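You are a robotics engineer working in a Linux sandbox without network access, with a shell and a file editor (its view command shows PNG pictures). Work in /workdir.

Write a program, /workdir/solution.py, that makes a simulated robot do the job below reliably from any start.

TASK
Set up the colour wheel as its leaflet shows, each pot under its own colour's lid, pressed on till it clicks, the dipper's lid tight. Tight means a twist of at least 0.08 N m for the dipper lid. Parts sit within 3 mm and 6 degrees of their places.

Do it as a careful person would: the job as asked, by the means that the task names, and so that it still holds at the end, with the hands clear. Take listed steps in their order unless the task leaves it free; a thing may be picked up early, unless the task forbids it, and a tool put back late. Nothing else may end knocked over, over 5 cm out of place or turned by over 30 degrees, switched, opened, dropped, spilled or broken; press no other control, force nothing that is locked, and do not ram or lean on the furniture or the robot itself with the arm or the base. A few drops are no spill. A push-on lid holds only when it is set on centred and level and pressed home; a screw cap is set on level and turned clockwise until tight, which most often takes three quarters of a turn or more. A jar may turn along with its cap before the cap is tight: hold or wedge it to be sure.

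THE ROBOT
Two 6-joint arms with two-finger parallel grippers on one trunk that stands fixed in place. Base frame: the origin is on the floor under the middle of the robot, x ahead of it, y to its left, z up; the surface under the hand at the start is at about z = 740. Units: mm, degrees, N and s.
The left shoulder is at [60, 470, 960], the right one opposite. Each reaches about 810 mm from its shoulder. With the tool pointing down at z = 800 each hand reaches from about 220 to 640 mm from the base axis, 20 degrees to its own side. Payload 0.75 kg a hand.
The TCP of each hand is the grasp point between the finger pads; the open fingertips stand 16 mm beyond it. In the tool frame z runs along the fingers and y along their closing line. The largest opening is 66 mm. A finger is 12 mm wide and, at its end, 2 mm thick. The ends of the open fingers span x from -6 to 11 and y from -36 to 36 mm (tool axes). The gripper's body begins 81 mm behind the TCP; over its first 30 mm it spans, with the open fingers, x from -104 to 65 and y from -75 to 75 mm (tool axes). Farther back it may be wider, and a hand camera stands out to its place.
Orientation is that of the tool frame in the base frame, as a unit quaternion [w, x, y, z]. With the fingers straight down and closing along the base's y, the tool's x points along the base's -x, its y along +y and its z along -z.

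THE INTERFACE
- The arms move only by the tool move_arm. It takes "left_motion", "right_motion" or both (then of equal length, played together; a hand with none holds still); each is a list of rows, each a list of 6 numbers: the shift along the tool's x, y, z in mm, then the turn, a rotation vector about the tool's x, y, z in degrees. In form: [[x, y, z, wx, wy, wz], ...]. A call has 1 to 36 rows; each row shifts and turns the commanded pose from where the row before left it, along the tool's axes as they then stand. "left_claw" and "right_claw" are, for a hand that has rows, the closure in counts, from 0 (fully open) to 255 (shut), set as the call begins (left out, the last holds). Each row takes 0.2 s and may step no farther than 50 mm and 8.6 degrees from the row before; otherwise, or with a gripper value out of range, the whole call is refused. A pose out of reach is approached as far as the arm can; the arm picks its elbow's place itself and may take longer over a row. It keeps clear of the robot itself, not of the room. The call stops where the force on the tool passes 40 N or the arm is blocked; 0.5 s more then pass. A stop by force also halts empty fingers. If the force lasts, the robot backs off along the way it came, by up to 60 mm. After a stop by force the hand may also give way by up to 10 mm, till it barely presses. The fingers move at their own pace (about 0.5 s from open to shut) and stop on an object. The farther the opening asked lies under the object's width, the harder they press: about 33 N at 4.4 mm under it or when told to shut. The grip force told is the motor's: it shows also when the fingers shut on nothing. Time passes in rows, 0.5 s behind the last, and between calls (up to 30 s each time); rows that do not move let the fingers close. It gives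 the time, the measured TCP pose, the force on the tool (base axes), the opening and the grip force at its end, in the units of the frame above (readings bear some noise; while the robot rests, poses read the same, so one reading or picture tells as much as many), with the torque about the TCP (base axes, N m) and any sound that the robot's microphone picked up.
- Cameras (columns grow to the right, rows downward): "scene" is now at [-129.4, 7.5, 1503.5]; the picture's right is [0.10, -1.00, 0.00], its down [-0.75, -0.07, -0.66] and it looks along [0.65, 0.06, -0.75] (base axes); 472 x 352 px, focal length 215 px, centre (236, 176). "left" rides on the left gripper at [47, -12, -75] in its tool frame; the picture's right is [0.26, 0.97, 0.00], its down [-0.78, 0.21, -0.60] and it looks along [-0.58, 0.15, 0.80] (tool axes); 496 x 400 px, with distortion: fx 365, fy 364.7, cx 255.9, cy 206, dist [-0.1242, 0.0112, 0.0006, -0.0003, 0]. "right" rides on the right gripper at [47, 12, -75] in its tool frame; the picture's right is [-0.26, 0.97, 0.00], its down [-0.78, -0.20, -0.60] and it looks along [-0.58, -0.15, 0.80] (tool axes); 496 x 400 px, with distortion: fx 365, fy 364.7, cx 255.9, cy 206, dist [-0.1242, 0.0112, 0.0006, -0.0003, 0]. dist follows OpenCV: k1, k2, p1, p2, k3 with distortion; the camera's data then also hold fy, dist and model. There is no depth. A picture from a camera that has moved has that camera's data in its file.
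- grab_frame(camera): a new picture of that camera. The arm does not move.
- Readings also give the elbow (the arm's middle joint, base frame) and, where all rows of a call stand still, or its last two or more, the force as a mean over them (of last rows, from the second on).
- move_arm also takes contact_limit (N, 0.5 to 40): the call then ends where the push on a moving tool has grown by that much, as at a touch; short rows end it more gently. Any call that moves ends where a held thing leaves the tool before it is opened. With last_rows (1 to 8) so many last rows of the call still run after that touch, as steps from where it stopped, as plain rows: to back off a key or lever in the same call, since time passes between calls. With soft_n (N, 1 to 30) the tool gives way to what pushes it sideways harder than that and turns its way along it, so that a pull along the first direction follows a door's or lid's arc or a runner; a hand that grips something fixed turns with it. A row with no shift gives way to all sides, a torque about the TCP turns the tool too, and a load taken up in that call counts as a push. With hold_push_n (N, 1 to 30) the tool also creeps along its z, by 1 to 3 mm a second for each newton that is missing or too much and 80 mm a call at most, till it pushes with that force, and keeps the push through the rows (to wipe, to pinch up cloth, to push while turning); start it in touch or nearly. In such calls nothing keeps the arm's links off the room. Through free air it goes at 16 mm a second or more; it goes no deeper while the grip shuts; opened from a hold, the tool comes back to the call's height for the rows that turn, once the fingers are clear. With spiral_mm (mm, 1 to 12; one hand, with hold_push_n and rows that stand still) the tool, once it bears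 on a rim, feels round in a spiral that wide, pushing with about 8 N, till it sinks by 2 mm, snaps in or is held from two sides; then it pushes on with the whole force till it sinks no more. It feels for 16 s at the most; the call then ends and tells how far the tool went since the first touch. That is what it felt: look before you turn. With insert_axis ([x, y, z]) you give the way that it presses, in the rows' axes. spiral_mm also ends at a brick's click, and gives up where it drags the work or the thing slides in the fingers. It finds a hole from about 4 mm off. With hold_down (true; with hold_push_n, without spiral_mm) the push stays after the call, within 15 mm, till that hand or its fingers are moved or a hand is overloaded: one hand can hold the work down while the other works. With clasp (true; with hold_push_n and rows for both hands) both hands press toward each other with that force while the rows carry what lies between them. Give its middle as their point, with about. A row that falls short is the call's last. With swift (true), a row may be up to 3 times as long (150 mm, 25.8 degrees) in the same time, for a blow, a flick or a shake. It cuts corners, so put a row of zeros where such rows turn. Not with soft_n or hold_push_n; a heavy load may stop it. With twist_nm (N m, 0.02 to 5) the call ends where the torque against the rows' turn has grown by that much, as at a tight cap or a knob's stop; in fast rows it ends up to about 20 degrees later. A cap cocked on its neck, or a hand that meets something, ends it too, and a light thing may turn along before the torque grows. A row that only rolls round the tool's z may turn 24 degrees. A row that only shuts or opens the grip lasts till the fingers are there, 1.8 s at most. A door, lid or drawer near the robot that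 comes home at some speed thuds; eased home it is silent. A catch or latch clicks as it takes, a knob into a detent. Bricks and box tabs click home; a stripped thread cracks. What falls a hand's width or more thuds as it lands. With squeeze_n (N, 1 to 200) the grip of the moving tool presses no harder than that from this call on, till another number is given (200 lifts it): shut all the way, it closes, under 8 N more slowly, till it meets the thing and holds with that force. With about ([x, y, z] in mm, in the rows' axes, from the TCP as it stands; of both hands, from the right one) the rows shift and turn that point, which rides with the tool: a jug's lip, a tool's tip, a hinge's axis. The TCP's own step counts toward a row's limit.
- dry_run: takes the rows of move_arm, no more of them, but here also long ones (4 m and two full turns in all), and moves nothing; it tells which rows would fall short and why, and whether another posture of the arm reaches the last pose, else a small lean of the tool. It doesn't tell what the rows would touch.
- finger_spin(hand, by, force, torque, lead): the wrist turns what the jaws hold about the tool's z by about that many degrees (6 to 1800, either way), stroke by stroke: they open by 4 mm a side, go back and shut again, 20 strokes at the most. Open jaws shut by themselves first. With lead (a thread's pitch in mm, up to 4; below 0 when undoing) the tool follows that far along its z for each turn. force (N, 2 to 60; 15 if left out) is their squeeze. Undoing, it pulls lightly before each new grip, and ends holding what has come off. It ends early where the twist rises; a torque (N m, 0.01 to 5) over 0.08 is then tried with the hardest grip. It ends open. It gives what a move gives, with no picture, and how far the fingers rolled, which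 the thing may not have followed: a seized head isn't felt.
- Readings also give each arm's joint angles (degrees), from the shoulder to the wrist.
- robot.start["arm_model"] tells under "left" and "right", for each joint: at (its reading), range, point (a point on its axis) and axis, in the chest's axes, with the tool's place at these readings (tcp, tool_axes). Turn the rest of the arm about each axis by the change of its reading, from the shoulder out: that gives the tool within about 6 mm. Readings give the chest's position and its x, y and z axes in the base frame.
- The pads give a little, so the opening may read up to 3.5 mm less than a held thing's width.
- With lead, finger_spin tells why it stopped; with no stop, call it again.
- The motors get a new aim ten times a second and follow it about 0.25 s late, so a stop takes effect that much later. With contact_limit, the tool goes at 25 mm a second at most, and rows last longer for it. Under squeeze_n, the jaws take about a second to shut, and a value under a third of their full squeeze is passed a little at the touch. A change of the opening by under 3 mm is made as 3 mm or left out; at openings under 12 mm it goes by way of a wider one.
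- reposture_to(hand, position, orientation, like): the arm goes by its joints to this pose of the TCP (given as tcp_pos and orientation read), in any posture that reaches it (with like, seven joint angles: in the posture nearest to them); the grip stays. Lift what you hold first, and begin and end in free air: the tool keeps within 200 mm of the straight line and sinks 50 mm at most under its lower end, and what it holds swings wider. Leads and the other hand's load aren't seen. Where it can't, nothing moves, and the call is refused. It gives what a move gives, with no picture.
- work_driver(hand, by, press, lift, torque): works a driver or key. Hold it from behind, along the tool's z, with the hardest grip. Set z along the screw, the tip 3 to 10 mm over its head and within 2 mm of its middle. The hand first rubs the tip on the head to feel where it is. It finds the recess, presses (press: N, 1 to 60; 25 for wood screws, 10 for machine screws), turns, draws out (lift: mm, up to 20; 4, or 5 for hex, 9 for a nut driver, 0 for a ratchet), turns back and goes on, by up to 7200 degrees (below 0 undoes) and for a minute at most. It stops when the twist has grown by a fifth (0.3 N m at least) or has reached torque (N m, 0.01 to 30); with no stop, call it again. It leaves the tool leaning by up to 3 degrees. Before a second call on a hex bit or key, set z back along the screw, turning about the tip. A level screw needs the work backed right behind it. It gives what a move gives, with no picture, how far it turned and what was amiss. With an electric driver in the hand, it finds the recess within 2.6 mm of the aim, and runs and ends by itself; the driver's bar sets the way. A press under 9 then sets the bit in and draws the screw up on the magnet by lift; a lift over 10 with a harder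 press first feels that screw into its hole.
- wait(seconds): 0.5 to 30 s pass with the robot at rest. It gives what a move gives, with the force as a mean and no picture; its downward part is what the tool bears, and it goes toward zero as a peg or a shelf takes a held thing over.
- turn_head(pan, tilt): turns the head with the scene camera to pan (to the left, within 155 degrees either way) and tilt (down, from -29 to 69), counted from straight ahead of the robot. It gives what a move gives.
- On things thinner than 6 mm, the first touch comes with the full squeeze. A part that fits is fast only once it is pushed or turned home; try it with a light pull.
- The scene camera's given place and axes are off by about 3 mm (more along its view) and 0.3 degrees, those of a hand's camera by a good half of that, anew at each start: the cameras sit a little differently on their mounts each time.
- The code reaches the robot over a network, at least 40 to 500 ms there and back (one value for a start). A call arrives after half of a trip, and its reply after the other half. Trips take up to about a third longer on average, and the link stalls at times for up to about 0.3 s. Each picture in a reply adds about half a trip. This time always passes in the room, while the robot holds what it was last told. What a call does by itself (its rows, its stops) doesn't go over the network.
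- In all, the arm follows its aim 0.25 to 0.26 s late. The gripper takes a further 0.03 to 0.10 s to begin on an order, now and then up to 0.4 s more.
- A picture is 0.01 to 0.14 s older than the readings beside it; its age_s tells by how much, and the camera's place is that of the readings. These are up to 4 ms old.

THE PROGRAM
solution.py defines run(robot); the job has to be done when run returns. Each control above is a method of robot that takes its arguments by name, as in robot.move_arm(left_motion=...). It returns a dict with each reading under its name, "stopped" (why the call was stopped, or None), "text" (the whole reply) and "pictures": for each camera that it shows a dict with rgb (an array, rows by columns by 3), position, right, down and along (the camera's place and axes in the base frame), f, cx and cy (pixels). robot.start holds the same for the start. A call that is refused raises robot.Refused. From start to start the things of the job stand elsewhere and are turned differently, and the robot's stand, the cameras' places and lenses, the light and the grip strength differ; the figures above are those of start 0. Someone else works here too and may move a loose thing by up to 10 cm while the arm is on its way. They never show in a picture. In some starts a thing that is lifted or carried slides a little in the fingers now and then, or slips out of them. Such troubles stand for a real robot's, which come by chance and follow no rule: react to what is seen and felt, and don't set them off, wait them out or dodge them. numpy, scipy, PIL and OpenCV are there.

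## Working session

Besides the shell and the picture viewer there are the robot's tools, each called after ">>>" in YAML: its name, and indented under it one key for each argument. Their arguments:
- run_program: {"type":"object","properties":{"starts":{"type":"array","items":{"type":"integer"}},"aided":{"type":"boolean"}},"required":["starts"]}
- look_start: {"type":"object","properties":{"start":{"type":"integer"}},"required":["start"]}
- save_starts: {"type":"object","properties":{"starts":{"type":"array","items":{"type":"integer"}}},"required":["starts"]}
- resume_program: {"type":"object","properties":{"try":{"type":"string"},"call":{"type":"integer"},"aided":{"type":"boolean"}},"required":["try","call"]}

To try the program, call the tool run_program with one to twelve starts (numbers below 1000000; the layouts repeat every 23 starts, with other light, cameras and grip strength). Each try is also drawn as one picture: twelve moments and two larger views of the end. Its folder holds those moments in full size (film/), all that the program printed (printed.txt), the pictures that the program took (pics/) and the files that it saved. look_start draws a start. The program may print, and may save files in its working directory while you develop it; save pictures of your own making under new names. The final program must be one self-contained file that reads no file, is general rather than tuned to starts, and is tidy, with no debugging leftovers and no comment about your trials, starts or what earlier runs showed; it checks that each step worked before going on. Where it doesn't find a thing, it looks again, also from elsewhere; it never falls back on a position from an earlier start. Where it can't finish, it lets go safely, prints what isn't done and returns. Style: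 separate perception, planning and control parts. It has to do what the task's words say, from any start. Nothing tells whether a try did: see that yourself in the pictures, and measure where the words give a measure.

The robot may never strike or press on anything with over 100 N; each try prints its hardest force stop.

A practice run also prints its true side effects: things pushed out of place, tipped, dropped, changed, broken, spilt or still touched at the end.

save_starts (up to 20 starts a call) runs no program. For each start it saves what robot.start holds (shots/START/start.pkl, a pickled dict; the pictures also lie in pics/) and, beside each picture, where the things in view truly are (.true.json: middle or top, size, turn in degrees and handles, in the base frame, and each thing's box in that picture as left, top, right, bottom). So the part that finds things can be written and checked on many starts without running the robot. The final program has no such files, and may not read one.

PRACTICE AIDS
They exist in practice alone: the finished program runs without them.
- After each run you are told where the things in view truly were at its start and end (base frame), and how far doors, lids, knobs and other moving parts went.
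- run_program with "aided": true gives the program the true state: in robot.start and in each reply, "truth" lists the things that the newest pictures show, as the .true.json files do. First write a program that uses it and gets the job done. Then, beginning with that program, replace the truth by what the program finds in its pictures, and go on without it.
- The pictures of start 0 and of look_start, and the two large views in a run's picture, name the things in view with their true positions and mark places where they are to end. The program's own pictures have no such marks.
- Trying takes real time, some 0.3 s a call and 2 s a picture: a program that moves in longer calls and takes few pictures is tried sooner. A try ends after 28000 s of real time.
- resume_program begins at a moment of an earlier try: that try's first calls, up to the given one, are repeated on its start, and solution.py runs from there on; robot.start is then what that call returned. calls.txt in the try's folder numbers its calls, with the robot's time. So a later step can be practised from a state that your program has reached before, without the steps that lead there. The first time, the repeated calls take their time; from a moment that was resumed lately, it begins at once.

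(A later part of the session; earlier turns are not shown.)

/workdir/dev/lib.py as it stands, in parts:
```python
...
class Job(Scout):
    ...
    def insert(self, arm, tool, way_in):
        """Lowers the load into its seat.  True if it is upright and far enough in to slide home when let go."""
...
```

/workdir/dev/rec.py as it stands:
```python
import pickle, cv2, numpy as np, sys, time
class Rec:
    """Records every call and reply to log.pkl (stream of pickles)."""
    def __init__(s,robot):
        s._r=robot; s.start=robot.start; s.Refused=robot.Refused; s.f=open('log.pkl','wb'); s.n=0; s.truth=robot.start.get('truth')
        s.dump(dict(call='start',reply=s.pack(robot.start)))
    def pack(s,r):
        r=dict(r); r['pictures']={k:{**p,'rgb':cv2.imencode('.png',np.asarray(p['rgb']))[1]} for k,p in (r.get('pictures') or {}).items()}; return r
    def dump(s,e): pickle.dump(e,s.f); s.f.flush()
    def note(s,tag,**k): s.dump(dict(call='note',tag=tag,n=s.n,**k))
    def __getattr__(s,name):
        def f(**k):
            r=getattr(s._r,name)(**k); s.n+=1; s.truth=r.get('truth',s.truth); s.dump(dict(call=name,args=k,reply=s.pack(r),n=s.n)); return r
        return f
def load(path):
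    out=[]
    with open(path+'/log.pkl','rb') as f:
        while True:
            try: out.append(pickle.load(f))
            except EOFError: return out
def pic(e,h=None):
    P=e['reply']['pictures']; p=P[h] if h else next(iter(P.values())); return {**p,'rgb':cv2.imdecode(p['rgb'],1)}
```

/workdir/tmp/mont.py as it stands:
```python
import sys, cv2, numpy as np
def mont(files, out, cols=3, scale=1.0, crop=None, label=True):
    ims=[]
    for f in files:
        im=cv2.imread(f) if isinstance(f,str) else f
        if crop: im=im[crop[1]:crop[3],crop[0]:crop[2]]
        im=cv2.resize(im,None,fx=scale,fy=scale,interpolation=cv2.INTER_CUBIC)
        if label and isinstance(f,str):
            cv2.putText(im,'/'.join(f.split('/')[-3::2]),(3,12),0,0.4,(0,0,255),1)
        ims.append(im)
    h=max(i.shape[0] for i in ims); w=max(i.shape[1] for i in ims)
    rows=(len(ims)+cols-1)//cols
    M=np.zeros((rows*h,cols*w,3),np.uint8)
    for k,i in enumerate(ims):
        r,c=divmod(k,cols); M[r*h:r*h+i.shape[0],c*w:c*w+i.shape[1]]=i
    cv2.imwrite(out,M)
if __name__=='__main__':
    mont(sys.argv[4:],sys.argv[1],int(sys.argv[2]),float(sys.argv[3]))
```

>>> resume_program:
  try: "043_start2"
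  call: 706
  aided: true

```text
start 2: the program ran to its end; ended at 1433 s after 122 calls; force stops 0; side effects: none; picture: runs/046_start2/film.png
truly, at the start (base frame, mm): colour wheel disc middle [510.0, 60.0, 760.0], turned -90.0 degrees; yellow paint pot middle [501.0, 276.0, 769.0], turned -90.0 degrees; orange paint pot middle [587.0, 211.0, 769.0], turned 103.0 degrees; red paint pot middle [446.0, 207.0, 769.0], turned -98.0 degrees; pink paint pot middle [657.0, 160.0, 769.0], turned -76.0 degrees; purple paint pot middle [348.0, 334.0, 757.0], turned -104.0 degrees; blue paint pot middle [342.0, 278.0, 757.0], turned 42.0 degrees; teal paint pot middle [378.0, 219.0, 757.0], turned -46.0 degrees; green paint pot middle [427.0, 317.0, 769.0], turned 145.0 degrees; water dipper middle [533.0, 412.0, 777.0], turned 28.0 degrees; yellow pot lid middle [495.0, -223.0, 757.0], turned -155.0 degrees; orange pot lid middle [401.0, -283.0, 757.0], turned -45.0 degrees; red pot lid middle [569.0, -156.0, 757.0], turned -90.0 degrees; pink pot lid middle [322.0, -42.0, 745.0], turned 99.0 degrees; purple pot lid middle [647.0, -109.0, 757.0], turned 147.0 degrees; blue pot lid middle [364.0, -132.0, 745.0], turned -36.0 degrees
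truly, at the end (base frame, mm): colour wheel disc middle [511.0, 59.0, 760.0], turned -90.0 degrees; yellow paint pot middle [579.0, 59.0, 774.0], turned -59.0 degrees; orange paint pot middle [559.0, 11.0, 774.0], turned 79.0 degrees; red paint pot middle [511.0, -9.0, 774.0], turned -88.0 degrees; pink paint pot middle [463.0, 11.0, 774.0], turned -65.0 degrees; purple paint pot middle [444.0, 59.0, 774.0], turned -103.0 degrees; blue paint pot middle [463.0, 108.0, 774.0], turned 43.0 degrees; teal paint pot middle [511.0, 127.0, 774.0], turned -55.0 degrees; green paint pot middle [559.0, 108.0, 774.0], turned 154.0 degrees; water dipper middle [511.0, 59.0, 782.0], turned -32.0 degrees; yellow pot lid middle [495.0, -223.0, 757.0], turned -155.0 degrees; orange pot lid middle [401.0, -283.0, 757.0], turned -44.0 degrees; red pot lid middle [569.0, -156.0, 757.0], turned -90.0 degrees; pink pot lid middle [322.0, -42.0, 745.0], turned 99.0 degrees; purple pot lid middle [647.0, -104.0, 757.0], turned 142.0 degrees; blue pot lid middle [364.0, -132.0, 745.0], turned -36.0 degrees
043_start2 706 teal lid
installed
calls 122 cpu 32
```

>>> resume_program:
  try: "043_start3"
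  call: 1202
  aided: true

```text
start 3: the program ran to its end; ended at 2405 s after 123 calls; force stops 0; side effects: none; picture: runs/047_start3/film.png
truly, at the start (base frame, mm): colour wheel disc middle [510.0, -40.0, 760.0], turned -90.0 degrees; yellow paint pot middle [415.0, 315.0, 769.0], turned 128.0 degrees; orange paint pot middle [551.0, 138.0, 769.0], turned 114.0 degrees; red paint pot middle [370.0, 237.0, 757.0], turned -160.0 degrees; pink paint pot middle [629.0, 108.0, 769.0], turned 173.0 degrees; purple paint pot middle [351.0, 164.0, 757.0], turned 152.0 degrees; blue paint pot middle [484.0, 247.0, 769.0], turned 85.0 degrees; teal paint pot middle [473.0, 114.0, 769.0], turned 145.0 degrees; green paint pot middle [407.0, 93.0, 769.0], turned -66.0 degrees; water dipper middle [636.0, 190.0, 777.0], turned 73.0 degrees; yellow pot lid middle [399.0, -341.0, 757.0], turned 136.0 degrees; orange pot lid middle [509.0, -367.0, 757.0], turned 70.0 degrees; red pot lid middle [659.0, -186.0, 757.0], turned 177.0 degrees; pink pot lid middle [433.0, -190.0, 757.0], turned -90.0 degrees; purple pot lid middle [665.0, -135.0, 757.0], turned 23.0 degrees; blue pot lid middle [296.0, -191.0, 745.0], turned 151.0 degrees
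truly, at the end (base frame, mm): colour wheel disc middle [511.0, -40.0, 760.0], turned -90.0 degrees; yellow paint pot middle [579.0, -40.0, 774.0], turned 87.0 degrees; orange paint pot middle [559.0, -88.0, 774.0], turned 103.0 degrees; red paint pot middle [510.0, -108.0, 774.0], turned -180.0 degrees; pink paint pot middle [463.0, -88.0, 774.0], turned 158.0 degrees; purple paint pot middle [443.0, -40.0, 774.0], turned -177.0 degrees; blue paint pot middle [463.0, 8.0, 774.0], turned 66.0 degrees; teal paint pot middle [511.0, 28.0, 774.0], turned 136.0 degrees; green paint pot middle [559.0, 8.0, 774.0], turned -36.0 degrees; water dipper middle [511.0, -40.0, 782.0], turned 30.0 degrees; yellow pot lid middle [399.0, -341.0, 757.0], turned 136.0 degrees; orange pot lid middle [509.0, -367.0, 757.0], turned 70.0 degrees; pink pot lid middle [463.0, -88.0, 790.0], turned 172.0 degrees; blue pot lid middle [463.0, 8.0, 790.0], turned -16.0 degrees; teal pot lid middle [511.0, 28.0, 790.0], turned 117.0 degrees; green pot lid middle [559.0, 8.0, 790.0], turned 17.0 degrees
043_start3 1202 pink lid
installed
calls 123 cpu 34
```

>>> resume_program:
  try: "042_start166"
  call: 488
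  aided: true

```text
start 166: the program ran to its end; ended at 1008 s after 81 calls; force stops 0; side effects: none; picture: runs/048_start166/film.png
truly, at the start (base frame, mm): colour wheel disc middle [510.0, 10.0, 760.0], turned -90.0 degrees; yellow paint pot middle [347.0, 256.0, 757.0], turned 26.0 degrees; orange paint pot middle [617.0, 220.0, 769.0], turned -144.0 degrees; red paint pot middle [353.0, 315.0, 757.0], turned -146.0 degrees; pink paint pot middle [664.0, 131.0, 769.0], turned -143.0 degrees; purple paint pot middle [443.0, 271.0, 769.0], turned -157.0 degrees; blue paint pot middle [419.0, 344.0, 769.0], turned 31.0 degrees; teal paint pot middle [447.0, 159.0, 769.0], turned -163.0 degrees; green paint pot middle [482.0, 372.0, 769.0], turned -104.0 degrees; water dipper middle [521.0, 306.0, 777.0], turned -79.0 degrees; yellow pot lid middle [429.0, -306.0, 757.0], turned -165.0 degrees; orange pot lid middle [497.0, -340.0, 757.0], turned 32.0 degrees; red pot lid middle [581.0, -147.0, 757.0], turned -178.0 degrees; pink pot lid middle [446.0, -183.0, 757.0], turned 31.0 degrees; purple pot lid middle [647.0, -191.0, 757.0], turned -172.0 degrees; blue pot lid middle [339.0, -177.0, 745.0], turned -149.0 degrees
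truly, at the end (base frame, mm): colour wheel disc middle [510.0, 11.0, 760.0], turned -90.0 degrees; yellow paint pot middle [578.0, 11.0, 774.0], turned -85.0 degrees; orange paint pot middle [558.0, -38.0, 774.0], turned 157.0 degrees; red paint pot middle [510.0, -58.0, 774.0], turned -177.0 degrees; pink paint pot middle [462.0, -37.0, 774.0], turned -142.0 degrees; purple paint pot middle [443.0, 11.0, 774.0], turned -147.0 degrees; blue paint pot middle [463.0, 59.0, 774.0], turned 12.0 degrees; teal paint pot middle [510.0, 79.0, 774.0], turned -166.0 degrees; green paint pot middle [558.0, 58.0, 774.0], turned -174.0 degrees; water dipper middle [510.0, 11.0, 782.0], turned -91.0 degrees; yellow pot lid middle [429.0, -306.0, 757.0], turned -165.0 degrees; orange pot lid middle [497.0, -340.0, 757.0], turned 32.0 degrees; pink pot lid middle [446.0, -183.0, 757.0], turned 31.0 degrees; blue pot lid middle [339.0, -177.0, 745.0], turned -149.0 degrees; teal pot lid middle [501.0, -206.0, 757.0], turned -90.0 degrees; green pot lid middle [558.0, 58.0, 790.0], turned 81.0 degrees
042_start166 488 green lid
installed
calls 81 cpu 22
```

```bash
cd /workdir; grep -v "wheel True\|settle\|traces" runs/045_start1/trace.txt | cut -c1-190 | head -70; ls runs/045_start1/film
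```

```text
   0  !! left stopped in row 3 (left hand): the torque grew by the amount asked; the commanded pose is now the measured one None [508.5   7.4 824.9] [-5.2, 7.2, 0.4] [-0.05, 0.04, -0.08] 47.
   0  !! left None snap [560.6  55.3 812.1] [-4.9, 3.5, 18.7] [-0.01, -0.03, 0.0] 0.0
   0  > install teal lid
   0   > carry teal lid
   7    < find_pose teal lid [392.9 -14.2 762.7] = None ([548.0, 20.0, 775.0], 2, 148.0)
   9    < recognise teal lid [397.3 -14.3 765.1]<61.7@-0 = None
  17    < find_pose teal lid [513.1  80.6 785.5] = None
  19    < recognise teal lid [397.3 -14.3 765.1]<61.7@-0 = None
  27    < find_pose teal lid [512.   76.3 785.5] = None
  33    < find_pose teal lid [545.7  24.8 785.5] = [546.8  19.8 780.5]<1.8@22
  33    < locate teal lid = None
  33    plan teal lid [546.7  19.7 779. ]<0.0@22 Move(inf None lean None goal None)
  33    plan teal lid [546.7  19.7 779. ]<0.0@22 Move(inf None lean None goal None)
  33    plan teal lid [546.7  19.7 779. ]<0.0@22 Move(inf None lean None goal None)
  33    plan teal lid [546.7  19.7 779. ]<0.0@22 Move(inf None lean None goal None)
  38    < recognise teal lid [546.7  19.7 779. ]<0.0@22 = None ([548.0, 20.0, 775.0], 2, 148.0)
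  45    < let_go R 37.50 = None
  45    < pick R teal lid [-2.6 -0.  14.4]<140.0@0 = False
  45   < carry = None
  45   > carry teal lid
  53    < find_pose teal lid [546.7  19.7 774. ] = None ([552.0, 24.0, 774.0], 0, 143.0)
  59    < find_pose teal lid [509.8  76.8 791.5] = None ([552.0, 24.0, 774.0], 0, 143.0)
  61    < recognise teal lid [546.7  19.7 779. ]<0.0@22 = None
  67    < find_pose teal lid [552.1  28.5 785.5] = None ([552.0, 24.0, 774.0], 0, 143.0)
  75    < find_pose teal lid [510.9  75.5 785.5] = None ([552.0, 24.0, 774.0], 0, 143.0)
  83    < find_pose teal lid [427.1 -21.8 785.5] = None ([552.0, 24.0, 774.0], 0, 143.0)
  89    < find_pose teal lid [382.6 -83.3 756.5] = None ([552.0, 24.0, 774.0], 0, 143.0)
  93    < recognise teal lid [546.7  19.7 779. ]<0.0@22 = None
 101    < find_pose teal lid [553.2  27.9 785.5] = None ([552.0, 24.0, 774.0], 0, 143.0)
 109    < find_pose teal lid [483.1 -81.2 785.5] = None
 113    < recognise teal lid [546.7  19.7 779. ]<0.0@22 = None
 117    < recognise teal lid [546.7  19.7 779. ]<0.0@22 = None
 119    < recognise teal lid [546.7  19.7 779. ]<0.0@22 = [551.1  22.8 779. ]<0.0@-140
 127    < find_pose teal lid [484.1  99.8 785.5] = None
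 133    < find_pose teal lid [666.8  34.6 768.5] = None
 135    < recognise teal lid [551.1  22.8 779. ]<0.0@-140 = None
 145    < find_pose teal lid [429.9 -22.7 785.5] = None
 147    < recognise teal lid [551.1  22.8 779. ]<0.0@-140 = None
 153    < find_pose teal lid [ 494.3 -177.2  768.5] = None
 155    < recognise teal lid [551.1  22.8 779. ]<0.0@-140 = [550.6  22.2 779. ]<0.0@-128
 163    < find_pose teal lid [503.1 108.8 785.5] = None
 165    < recognise teal lid [550.6  22.2 779. ]<0.0@-128 = None
 171    < find_pose teal lid [437.5 199.3 768.5] = None
 173    < recognise teal lid [550.6  22.2 779. ]<0.0@-128 = [551.3  22.5 779. ]<0.0@-143
 179    < find_pose teal lid [489.7 208.9 768.5] = None
 181    < recognise teal lid [551.3  22.5 779. ]<0.0@-143 = None
 185    < recognise teal lid [551.3  22.5 779. ]<0.0@-143 = None
 193    < find_pose teal lid [526.5 149.9 768.5] = None
 199    < find_pose teal lid [557.5 219.9 768.5] = None
 207    < find_pose teal lid [ 609.1 -252.1  768.5] = None
 209    < recognise teal lid [551.3  22.5 779. ]<0.0@-143 = None
 211    < recognise teal lid [551.3  22.5 779. ]<0.0@-143 = [550.3  22.8 779. ]<0.0@-144
 217    < find_pose teal lid [669.2  28.6 768.5] = None
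 225    < find_pose teal lid [ 530.  -282.1  768.5] = None
 227    < recognise teal lid [550.3  22.8 779. ]<0.0@-144 = None
 233    < recognise teal lid [550.3  22.8 779. ]<0.0@-144 = [551.5  23.  779. ]<0.0@-128
 235    < recognise teal lid [551.5  23.  779. ]<0.0@-128 = None
 237    < recognise teal lid [551.5  23.  779. ]<0.0@-128 = None
 241    < recognise teal lid [551.5  23.  779. ]<0.0@-128 = None
 247    < find_pose teal lid [ 588.1 -207.   768.5] = None
 253    < find_pose teal lid [ 453.3 -332.2  768.5] = None ([552.0, 24.0, 774.0], 0, 143.0)
 255    < recognise teal lid [551.5  23.  779. ]<0.0@-128 = None ([552.0, 24.0, 774.0], 0, 143.0)
 263    < find_pose teal lid [441.2 126.2 768.5] = None ([552.0, 24.0, 774.0], 0, 143.0)
 267    < recognise teal lid [551.5  23.  779. ]<0.0@-128 = None
 269    < recognise teal lid [551.5  23.  779. ]<0.0@-128 = None ([552.0, 24.0, 774.0], 0, 143.0)
 273    < recognise teal lid [551.5  23.  779. ]<0.0@-128 = None ([552.0, 24.0, 774.0], 0, 143.0)
 281    < find_pose teal lid [474.5 101.2 785.5] = None ([552.0, 24.0, 774.0], 0, 143.0)
 287    < find_pose teal lid [672.5  52.5 768.5] = None ([552.0, 24.0, 774.0], 0, 143.0)
 295    < find_pose teal lid [442.9 133.7 768.5] = None ([552.0, 24.0, 774.0], 0, 143.0)
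 297    < recognise teal lid [551.5  23.  779. ]<0.0@-128 = None ([552.0, 24.0, 774.0], 0, 143.0)
00_0s.png
01_76s.png
02_134s.png
03_267s.png
04_417s.png
05_704s.png
06_871s.png
07_1202s.png
08_1487s.png
09_2044s.png
10_2390s.png
11_2758s.png
```

```bash
cd /workdir; for r in 046_start2 047_start3 048_start166; do echo == $r; grep -v "wheel True\|settle\|traces" runs/$r/trace.txt | cut -c1-190 | head -50; done
```

```text
== 046_start2
   0  !! left stopped in row 18 (left hand): the torque grew by the amount asked; the commanded pose is now the measured one None [509.7  55.1 820.1] [2.0, -1.7, 3.6] [0.01, 0.08, -0.06] 47.
   0  !! left None snap [561.5  97.3 812.8] [2.9, -1.1, 17.9] [0.12, 0.18, 0.01] 0.0
   0  > install teal lid
   0   > carry teal lid
   7    < find_pose teal lid [512.6 123.  774. ] = None
  13    < find_pose teal lid [507.3 127.  791.4] = None
  15    < recognise teal lid [512.6 123.  779. ]<0.0@0 = [512.  124.5 779. ]<0.0@5
  21    < find_pose teal lid [596.3  23.4 785.5] = [608.2  17.5 762.5]<135.3@159
  21    < locate teal lid = None
  21    plan teal lid [608.2  17.5 762.5]<135.3@159 Move(inf None lean None goal None)
  21    plan teal lid [608.2  17.5 762.5]<135.3@159 Move(inf None lean None goal None)
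  21    plan teal lid [608.2  17.5 762.5]<135.3@159 Move(inf None lean None goal None)
  21    plan teal lid [608.2  17.5 762.5]<135.3@159 Move(inf None lean None goal None)
  26    < recognise teal lid [608.2  17.5 762.5]<135.3@159 = [608.2  16.8 762.5]<135.2@159 ([613.0, 16.0, 766.0], 136, 88.0)
  31    < pick R teal lid [ -7.7   9.2 -16. ]<70.0@-50 = True
  31    > set_down R [342.5  19.5 750. ]<0.0@0
  37     < let_go R 43.00 = None
  37    < set_down = None
  37   < carry = None
  37   > carry teal lid
  45    < find_pose teal lid [345.4 179.8 757. ] = [345.4 179.9 739.4]<175.9@-9 ([349.0, 182.0, 745.0], 180, 132.0)
  45    < locate teal lid = None
  45    plan teal lid [345. 180. 740.]<180.0@-9 Move(13.3 R lean -135 goal [ 438.1 -180.2  768.5]<90.0@120)
  50    < recognise teal lid [345. 180. 740.]<180.0@-9 = [345.2 181.4 740. ]<179.9@-89 ([349.0, 182.0, 745.0], 180, 132.0)
  54    < pick R teal lid [ -0.   -7.4 -19.4]<45.0@90 = True
  54    > set_down R [ 438.1 -180.2  768.5]<90.0@120
  59     < recognise teal lid [ 456.4 -212.4  815.6]<88.9@120 = [ 455.9 -212.6  812.5]<88.1@120 ([462.0, -217.0, 817.0], 89, 31.0)
  59     < hover R [ 448.  -197.1  776.5]<134.0@120 = 
  62     < lower R [ 448.4 -196.7  779.9]<134.9@120 = 0.00
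  65     < let_go R 43.00 = None
  65    < set_down = None
  65   < carry = None
  65   > carry teal lid
  72    < find_pose teal lid [ 439.7 -184.1  768.5] = [ 441.  -179.5  766.6]<89.8@119 ([445.0, -183.0, 769.0], 90, 29.0)
  72    < locate teal lid = None
  72    plan teal lid [ 441.  -179.5  768.2]<90.0@119 Move(11.4 R lean 45 goal [342.  179.5 750. ]<0.0@0)
  75    < recognise teal lid [ 441.  -179.5  768.2]<90.0@119 = [ 440.4 -179.3  768. ]<90.3@119 ([445.0, -183.0, 769.0], 90, 29.0)
  77    < pick R teal lid [-7.4 -0.   9.4]<135.0@0 = True
  77    > set_down R [342.  179.5 750. ]<0.0@0
  81     < recognise teal lid [340.3 161.9 788.4]<0.9@58 = [340.4 162.  787.8]<1.0@69 ([343.0, 163.0, 781.0], 1, 39.0)
  81     < hover R [341.  173.6 758.5]<135.2@80 = 
  84     < lower R [340.9 173.5 759.2]<135.0@80 = 1.28
  87     < let_go R 43.00 = None
  87    < set_down = None
  87   < carry = None
  87   > carry teal lid
  91    < recognise teal lid [343.3 178.6 750. ]<0.0@0 = [342.8 178.3 749.9]<0.0@14 ([346.0, 180.0, 745.0], 0, 39.0)
  91    < locate teal lid = None
  91    plan teal lid [342.8 178.3 749.9]<0.0@14 Move(0.2 L lean 8 goal None)
  94    < recognise teal lid [342.8 178.3 749.9]<0.0@14 = [342.6 178.6 749.7]<0.0@-28
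== 047_start3
   0  !! left None snap [558.4   4.9 812. ] [-2.0, 2.0, 19.2] [0.05, 0.08, -0.01] 0.0
   0  !! left None snap [512.7  24.  811.3] [-2.4, 2.3, 17.1] [0.0, 0.04, 0.02] 0.0
   0  !! left None snap [466.4   3.8 811. ] [0.4, -0.1, 23.9] [-0.04, 0.08, -0.02] 0.0
   0  !! right stopped in row 3 (right hand): the torque grew by the amount asked; the commanded pose is now the measured one None [512.4 -42.  826.5] [-4.6, -3.5, -0.5] [0.05, -0.14, -0.05]
   0  > install pink lid
   0   > carry pink lid
   6    < find_pose pink lid [472.  -83.2 774. ] = [493.2 -64.9 786.1]<90.1@94 ([493.0, -69.0, 786.0], 90, 3.0)
   6    < locate pink lid = None
   6    plan pink lid [493.2 -64.9 785.2]<90.0@94 Move(inf None lean None goal None)
   6    plan pink lid [493.2 -64.9 785.2]<90.0@94 Move(inf None lean None goal None)
   6    plan pink lid [493.2 -64.9 785.2]<90.0@94 Move(inf None lean None goal None)
   6    plan pink lid [493.2 -64.9 785.2]<90.0@94 Move(inf None lean None goal None)
   9    < recognise pink lid [493.2 -64.9 785.2]<90.0@94 = None ([493.0, -69.0, 786.0], 90, 3.0)
  12    < pick R pink lid [-13.7  -5.   -9.7]<60.0@20 = True
  12    > set_down R [346.9  -0.7 750. ]<0.0@0
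  18     < let_go R 43.00 = None
  18    < set_down = None
  18   < carry = None
  18   > carry pink lid
  25    < find_pose pink lid [ 292.3 -206.5  757. ] = [ 294.1 -205.8  739.1]<175.7@32 ([292.0, -204.0, 745.0], 180, -6.0)
  25    < locate pink lid = None
  25    plan pink lid [ 293.8 -206.   740. ]<180.0@32 Move(14.2 R lean 140 goal [ 347.1 -120.7  756.5]<90.0@120)
  28    < recognise pink lid [ 293.8 -206.   740. ]<180.0@32 = [ 293.4 -205.8  740. ]<179.9@-71 ([292.0, -204.0, 745.0], 180, -6.0)
  32    < pick R pink lid [ -7.1   8.5 -15.7]<40.0@-50 = True
  32    > set_down R [ 347.1 -120.7  756.5]<90.0@120
  36     < recognise pink lid [ 355.5 -136.8  801. ]<89.6@120 = [ 354.4 -135.   800.3]<90.1@120 ([356.0, -138.0, 801.0], 89, 30.0)
  36     < hover R [ 355.2 -134.6  768.4]<130.8@120 = 
  38     < lower R [ 356.5 -136.5  769. ]<130.3@121 = 0.11
  41     < let_go R 43.00 = None
  41    < set_down = None
  41   < carry = None
  41   > carry pink lid
  48    < find_pose pink lid [ 349.3 -124.8  756.5] = [ 333.6 -105.6  738.1]<176.7@42 ([332.0, -104.0, 745.0], 180, 45.0)
  48    < locate pink lid = None
  48    plan pink lid [ 333.4 -105.8  740. ]<180.0@42 Move(14.3 R lean 140 goal [ 347.1 -120.7  756.5]<90.0@120)
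  51    < recognise pink lid [ 333.4 -105.8  740. ]<180.0@42 = [ 332.9 -106.1  740. ]<179.9@-62 ([332.0, -104.0, 745.0], 180, 45.0)
  54    < pick R pink lid [ -5.5   9.6 -15.7]<40.0@-60 = True
  54    > set_down R [ 347.1 -120.7  756.5]<90.0@120
  58     < recognise pink lid [ 355.1 -137.3  801.6]<89.5@120 = [ 354.5 -136.9  800.7]<89.7@120 ([357.0, -140.0, 802.0], 90, 30.0)
  58     < hover R [ 355.4 -135.1  767.6]<130.7@120 = 
  61     < lower R [ 356.  -135.5  768.4]<130.4@120 = 2.18
  64     < let_go R 43.00 = None
  64    < set_down = None
  64   < carry = None
  64   > carry pink lid
  71    < find_pose pink lid [ 349.7 -123.5  756.5] = [ 348.9 -119.1  755.5]<90.0@120 ([350.0, -122.0, 757.0], 90, 30.0)
  71    < locate pink lid = None
  71    plan pink lid [ 348.9 -119.1  756.2]<90.0@120 Move(12.1 R lean 50 goal [ 347.1 -120.7  750. ]<0.0@0)
  74    < recognise pink lid [ 348.9 -119.1  756.2]<90.0@120 = [ 348.1 -119.5  756. ]<90.3@120 ([350.0, -122.0, 757.0], 90, 30.0)
  77    < pick R pink lid [-8.6 -0.   8.9]<130.0@0 = True
== 048_start166
   0  !! left stopped in row 4 (left hand): the torque grew by the amount asked; the commanded pose is now the measured one None [507.3  13.9 819.5] [-0.1, 0.9, -1.1] [-0.15, -0.04, -0.02] 4
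   0  !! left stopped in row 5 (left hand): the held thing left the tool; the commanded pose is now the measured one None [557.8  61.6 816.6] [0.3, -0.1, 2.1] [0.07, 0.01, -0.01] 0.0
   0  > install green lid
   0   > carry green lid
   7    < find_pose green lid [564.7  56.7 774. ] = None
  13    < find_pose green lid [565.   56.3 791.2] = None
  15    < recognise green lid [564.7  56.7 779. ]<0.0@0 = [571.2  52.8 779. ]<0.0@-49
  21    < find_pose green lid [613.7  32.7 785.5] = [631.1  29.8 771.4]<37.9@7
  21    < locate green lid = None
  21    plan green lid [631.1  29.8 771.4]<37.9@7 Move(inf None lean None goal None)
  21    plan green lid [631.1  29.8 771.4]<37.9@7 Move(inf None lean None goal None)
  21    plan green lid [631.1  29.8 771.4]<37.9@7 Move(inf None lean None goal None)
  21    plan green lid [631.1  29.8 771.4]<37.9@7 Move(inf None lean None goal None)
  24    < recognise green lid [631.1  29.8 771.4]<37.9@7 = [632.3  27.3 770.5]<37.8@7
  28    < pick L green lid [-7.7  9.2  6. ]<110.0@-50 = True
  28    > set_down L [352.1   8.  750. ]<0.0@0
  34     < let_go L 43.00 = None
  34    < set_down = None
  34   < carry = None
  34   > carry green lid
  42    < find_pose green lid [ 359.6 -116.9  757. ] = [ 358.8 -110.7  748.8]<1.6@36
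  42    < locate green lid = None
  42    plan green lid [ 358.7 -110.8  750. ]<0.0@36 Move(1.3 L lean 22 goal None)
  47    < recognise green lid [ 358.7 -110.8  750. ]<0.0@36 = [ 359.3 -111.5  750.2]<0.1@117
  52    < pick L green lid [ 0.3  1.8 10.6]<158.0@-100 = True
  52    > seat L
  56     < recognise green lid [564.6  55.  838.4]<0.4@26 = [564.9  54.7 839.3]<0.6@85
  56     < hover L [565.   56.2 807.2]<158.4@-40 = 
  56     < recognise green pot [565.8  56.3 790.9]<0.2@19 [3.  3.  0.5 0.  0.  0. ] = [565.5  56.5 791. ]<0.3@72 ([558.0, 59.0, 774.0], 0, -174.0)
  56     < check_seat L = True
  64     < lower L [564.6  57.1 806.3]<158.9@-40 5.60 = 4.91
  66     < wiggled = 2.11
  67     < recognise green lid [564.6  56.5 797.4]<0.2@-30 = [564.7  56.4 797.3]<0.5@-32 ([558.0, 59.0, 791.0], 1, 81.0)
  67     < insert L [565.3  56.6 806.3]<158.9@-40 5.60 = True
  70     < let_go L 43.00 = None
  70    < seat = True
  70   < carry = L
  71   < recognise green lid [565.4  56.5 796.3]<0.0@-124 [3.  3.  3.  0.1 0.1 0. ] = [564.7  56.5 796.7]<0.4@155 ([558.0, 59.0, 791.0], 0, 81.0)
  71   < inspect L green lid = True
  71   > press L green lid
  76    !! left None snap [567.3  54.9 812.5] [-1.4, 1.6, 19.1] [0.02, 0.08, 0.02] 0.0
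  77   < press = True
  77  < install = None
```

```bash
cd /workdir; ps aux | grep k4 | head -3; wc -l tmp/c0.txt tmp/c1.txt; cat tmp/c0.txt tmp/c1.txt | sort -n > tmp/call.txt; echo "--- accepted, far from truth or no truth"; grep " OK" tmp/call.txt | awk '{e=0; for(i=1;i<=NF;i++) if($i ~ /^e-?[0-9]+$/) e=substr($i,2)+0; if (e<0 || e>10) print}' | cut -c1-130; echo "--- accepted true with share<0.72"; grep " OK" tmp/call.txt | awk '{e=0;s=0; for(i=1;i<=NF;i++) {if($i ~ /^e-?[0-9]+$/) e=substr($i,2)+0; if($i ~ /^s[01]\./) s=substr($i,2)+0}; if (e>=0 && e<=10 && s<0.75) print}' | cut -c1-130; echo "--- rejected though near"; grep -v " OK" tmp/call.txt | grep -v neg | cut -c1-130; grep -c " OK" tmp/call.txt
```

```text
agent    19855  0.0  0.0   4320  2640 ?        S    17:19   0:00 grep k4
  132 tmp/c0.txt
  133 tmp/c1.txt
  265 total
--- accepted, far from truth or no truth
1 t0 450 green lid neg w-34 e-1 [556.  108.2 791.6] t0@33 m144 s1.00 c0.99 OK
2 t0 456 green lid neg w-34 e-1 [555.8 107.9 791.6] t1@12 m144 s1.00 c0.99 OK
27 t0 716 teal lid neg w23 e-1 [477.9 182.5 757.3] t1@-18 m144 s1.00 c0.99 OK
47 t0 1104 orange lid neg w164 e801 [729.2 206.7 772. ] t142@178 m106 s0.53 c0.77 OK
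48 t0 1120 orange lid neg w193 e831 [750.3 228.4 754.2] t137@178 m127 s0.63 c0.96 OK
58 t1 522 green lid neg w46 e-1 [597.1 127.9 757.4] t178@-102 m283 s0.87 c0.99 OK
59 t1 547 green lid neg w34 e-1 [446.9 130.8 767.3] t91@-149 m295 s0.98 c0.98 OK
65 t1 684 teal lid neg w17 e-1 [392.9 -14.2 762.7] t62@-0 m118 s0.58 c0.77 OK
69 t1 726 teal lid neg w-63 e-1 [546.9  19.6 775. ] t2@26 m66 s0.97 c0.97 OK
103 10 592 green lid neg w-35 e-1 [555.9 -45.8 791.6] t1@-129 m116 s0.81 c0.95 OK
104 10 638 teal lid neg w-29 e-1 [512.  -20.1 792.7] t24@58 m144 s1.00 c0.99 OK
126 10 1001 purple lid neg w285 e1062 [ 390.  -462.1  760.9] t117@179 m114 s0.57 c0.96 OK
151 t2 574 green lid neg w-43 e-1 [564.1  76.2 785.4] t117@-58 m195 s0.74 c0.98 OK
152 t2 596 green lid neg w82 e-1 [325.9  87.2 744.3] t177@-31 m298 s0.92 c0.99 OK
153 t2 621 green lid neg w149 e-1 [551.5 305.9 768.6] t90@-120 m284 s0.95 c0.98 OK
157 t2 733 teal lid neg w9 e-1 [610.8  16.1 765.8] t133@158 m148 s0.86 c0.96 OK
187 t3 563 green lid neg w-12 e-1 [545.2  43.2 773.5] t178@-38 m255 s0.86 c0.99 OK
188 t3 585 green lid neg w70 e-1 [448.3 119.9 768.1] t91@-150 m286 s0.95 c0.99 OK
191 t3 670 teal lid neg w-62 e-1 [489.7  -7.9 774.8] t177@-174 m201 s0.84 c0.99 OK
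192 t3 696 teal lid neg w77 e-1 [336.4  -7.2 755.3] t91@52 m214 s0.61 c0.64 OK
241 t5 164 dipper lid neg w-98 e-1 [521.   11.2 808.4] t165@-147 m170 s0.85 c0.99 OK
242 t5 170 dipper lid neg w-98 e-1 [520.9  10.9 808.1] t166@-146 m167 s0.83 c0.99 OK
--- accepted true with share<0.72
53 t1 106 dipper T0 w215 e3 [675.8 278.1 776.9] t2@68 m184 s0.68 c1.00 OK
54 t1 135 dipper T0 w-101 e2 [508.2   9.8 781.2] t0@-58 m194 s0.72 c1.00 OK
72 t1 844 pink lid T0 w-35 e2 [460.5 -38.7 789.9] t174@-8 m98 s0.67 c0.94 OK
181 t3 120 dipper T0 w-101 e2 [510.6 -41.5 781.7] t0@-95 m206 s0.70 c1.00 OK
239 t3 1494 yellow lid T131 w8 e2 [618.7 -67.3 767.6] t130@158 m192 s0.73 c0.98 OK
240 t5 119 dipper T0 w-101 e7 [516.7   8.4 780.8] t1@48 m195 s0.72 c1.00 OK
260 t5 932 orange lid T51 w-14 e7 [573.1 -62.9 784. ] t51@-65 m178 s0.70 c0.97 OK
--- rejected though near
74 t1 891 pink lid T90 w118 e3 [ 435.1 -199.2  767.6] t90@121 m215 s0.85 c0.55 
75 t1 901 pink lid T90 w118 e3 [ 434.7 -199.1  768.1] t90@121 m304 s0.73 c0.50 
253 t5 829 pink lid T178 w-30 e35 [467.  -42.9 789.3] t6@61 m52 s0.36 c0.82 
84
```

```bash
cd /workdir; sed -n '/^  33/,/^  46/p' runs/045_start1/trace.txt | cut -c1-200 | head -30; python3 - <<'EOF'
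import sys; sys.path.insert(0,'tmp')
from v import *
L=load('runs/045_start1')
for e in L:
    if e['call']=='move_arm' and 38<=e['n']<=45: r=e['reply']; print(e['n'],r['right_tcp_pos'],r['right_gripper_width'],r['right_force'],r['stopped'],e['args'].get('right_claw'))
EOF
```

```text
  33    < find_pose teal lid [545.7  24.8 785.5] = [546.8  19.8 780.5]<1.8@22
  33    < locate teal lid = None
  33    plan teal lid [546.7  19.7 779. ]<0.0@22 Move(inf None lean None goal None)
  33    plan teal lid [546.7  19.7 779. ]<0.0@22 Move(inf None lean None goal None)
  33    plan teal lid [546.7  19.7 779. ]<0.0@22 Move(inf None lean None goal None)
  33    plan teal lid [546.7  19.7 779. ]<0.0@22 Move(inf None lean None goal None)
  38    < recognise teal lid [546.7  19.7 779. ]<0.0@22 = None ([548.0, 20.0, 775.0], 2, 148.0)
  42    < settle R [544.3  18.8 793.4]<140.0@22 [ 3.2  0.  16.5] = [ -3.5  -3.8 -17.2]
  45    < let_go R 37.50 = None
  45    < pick R teal lid [-2.6 -0.  14.4]<140.0@0 = False
  45   < carry = None
  45   > carry teal lid
  53    < find_pose teal lid [546.7  19.7 774. ] = None ([552.0, 24.0, 774.0], 0, 143.0)
  59    < find_pose teal lid [509.8  76.8 791.5] = None ([552.0, 24.0, 774.0], 0, 143.0)
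  61    < recognise teal lid [546.7  19.7 779. ]<0.0@22 = None
  61    traces 4
  67    < find_pose teal lid [552.1  28.5 785.5] = None ([552.0, 24.0, 774.0], 0, 143.0)
  75    < find_pose teal lid [510.9  75.5 785.5] = None ([552.0, 24.0, 774.0], 0, 143.0)
  83    < find_pose teal lid [427.1 -21.8 785.5] = None ([552.0, 24.0, 774.0], 0, 143.0)
  89    < find_pose teal lid [382.6 -83.3 756.5] = None ([552.0, 24.0, 774.0], 0, 143.0)
  93    < recognise teal lid [546.7  19.7 779. ]<0.0@22 = None
  93    traces 4
 101    < find_pose teal lid [553.2  27.9 785.5] = None ([552.0, 24.0, 774.0], 0, 143.0)
 109    < find_pose teal lid [483.1 -81.2 785.5] = None
 113    < recognise teal lid [546.7  19.7 779. ]<0.0@22 = None
 113    traces 2
 117    < recognise teal lid [546.7  19.7 779. ]<0.0@22 = None
 117    traces 1
 119    < recognise teal lid [546.7  19.7 779. ]<0.0@22 = [551.1  22.8 779. ]<0.0@-140
 119    traces 2
39 [549.5, 27.7, 813.8] 37.8 [-5.5, -5.3, 9.7] None None
40 [547.9, 28.4, 813.6] 37.8 [4.2, 4.9, 9.5] None None
41 [546.8, 28.4, 813.5] 37.8 [2.5, 0.0, 9.1] None None
42 [546.6, 27.8, 813.2] 37.8 [3.8, 4.3, 10.1] None None
43 [546.3, 26.5, 813.0] 37.8 [5.3, 5.7, 3.9] None None
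44 [546.0, 26.2, 812.7] 37.8 [4.7, 6.4, 4.9] None 111
45 [518.7, 11.3, 849.9] 37.5 [4.9, 6.6, -1.6] None None
```

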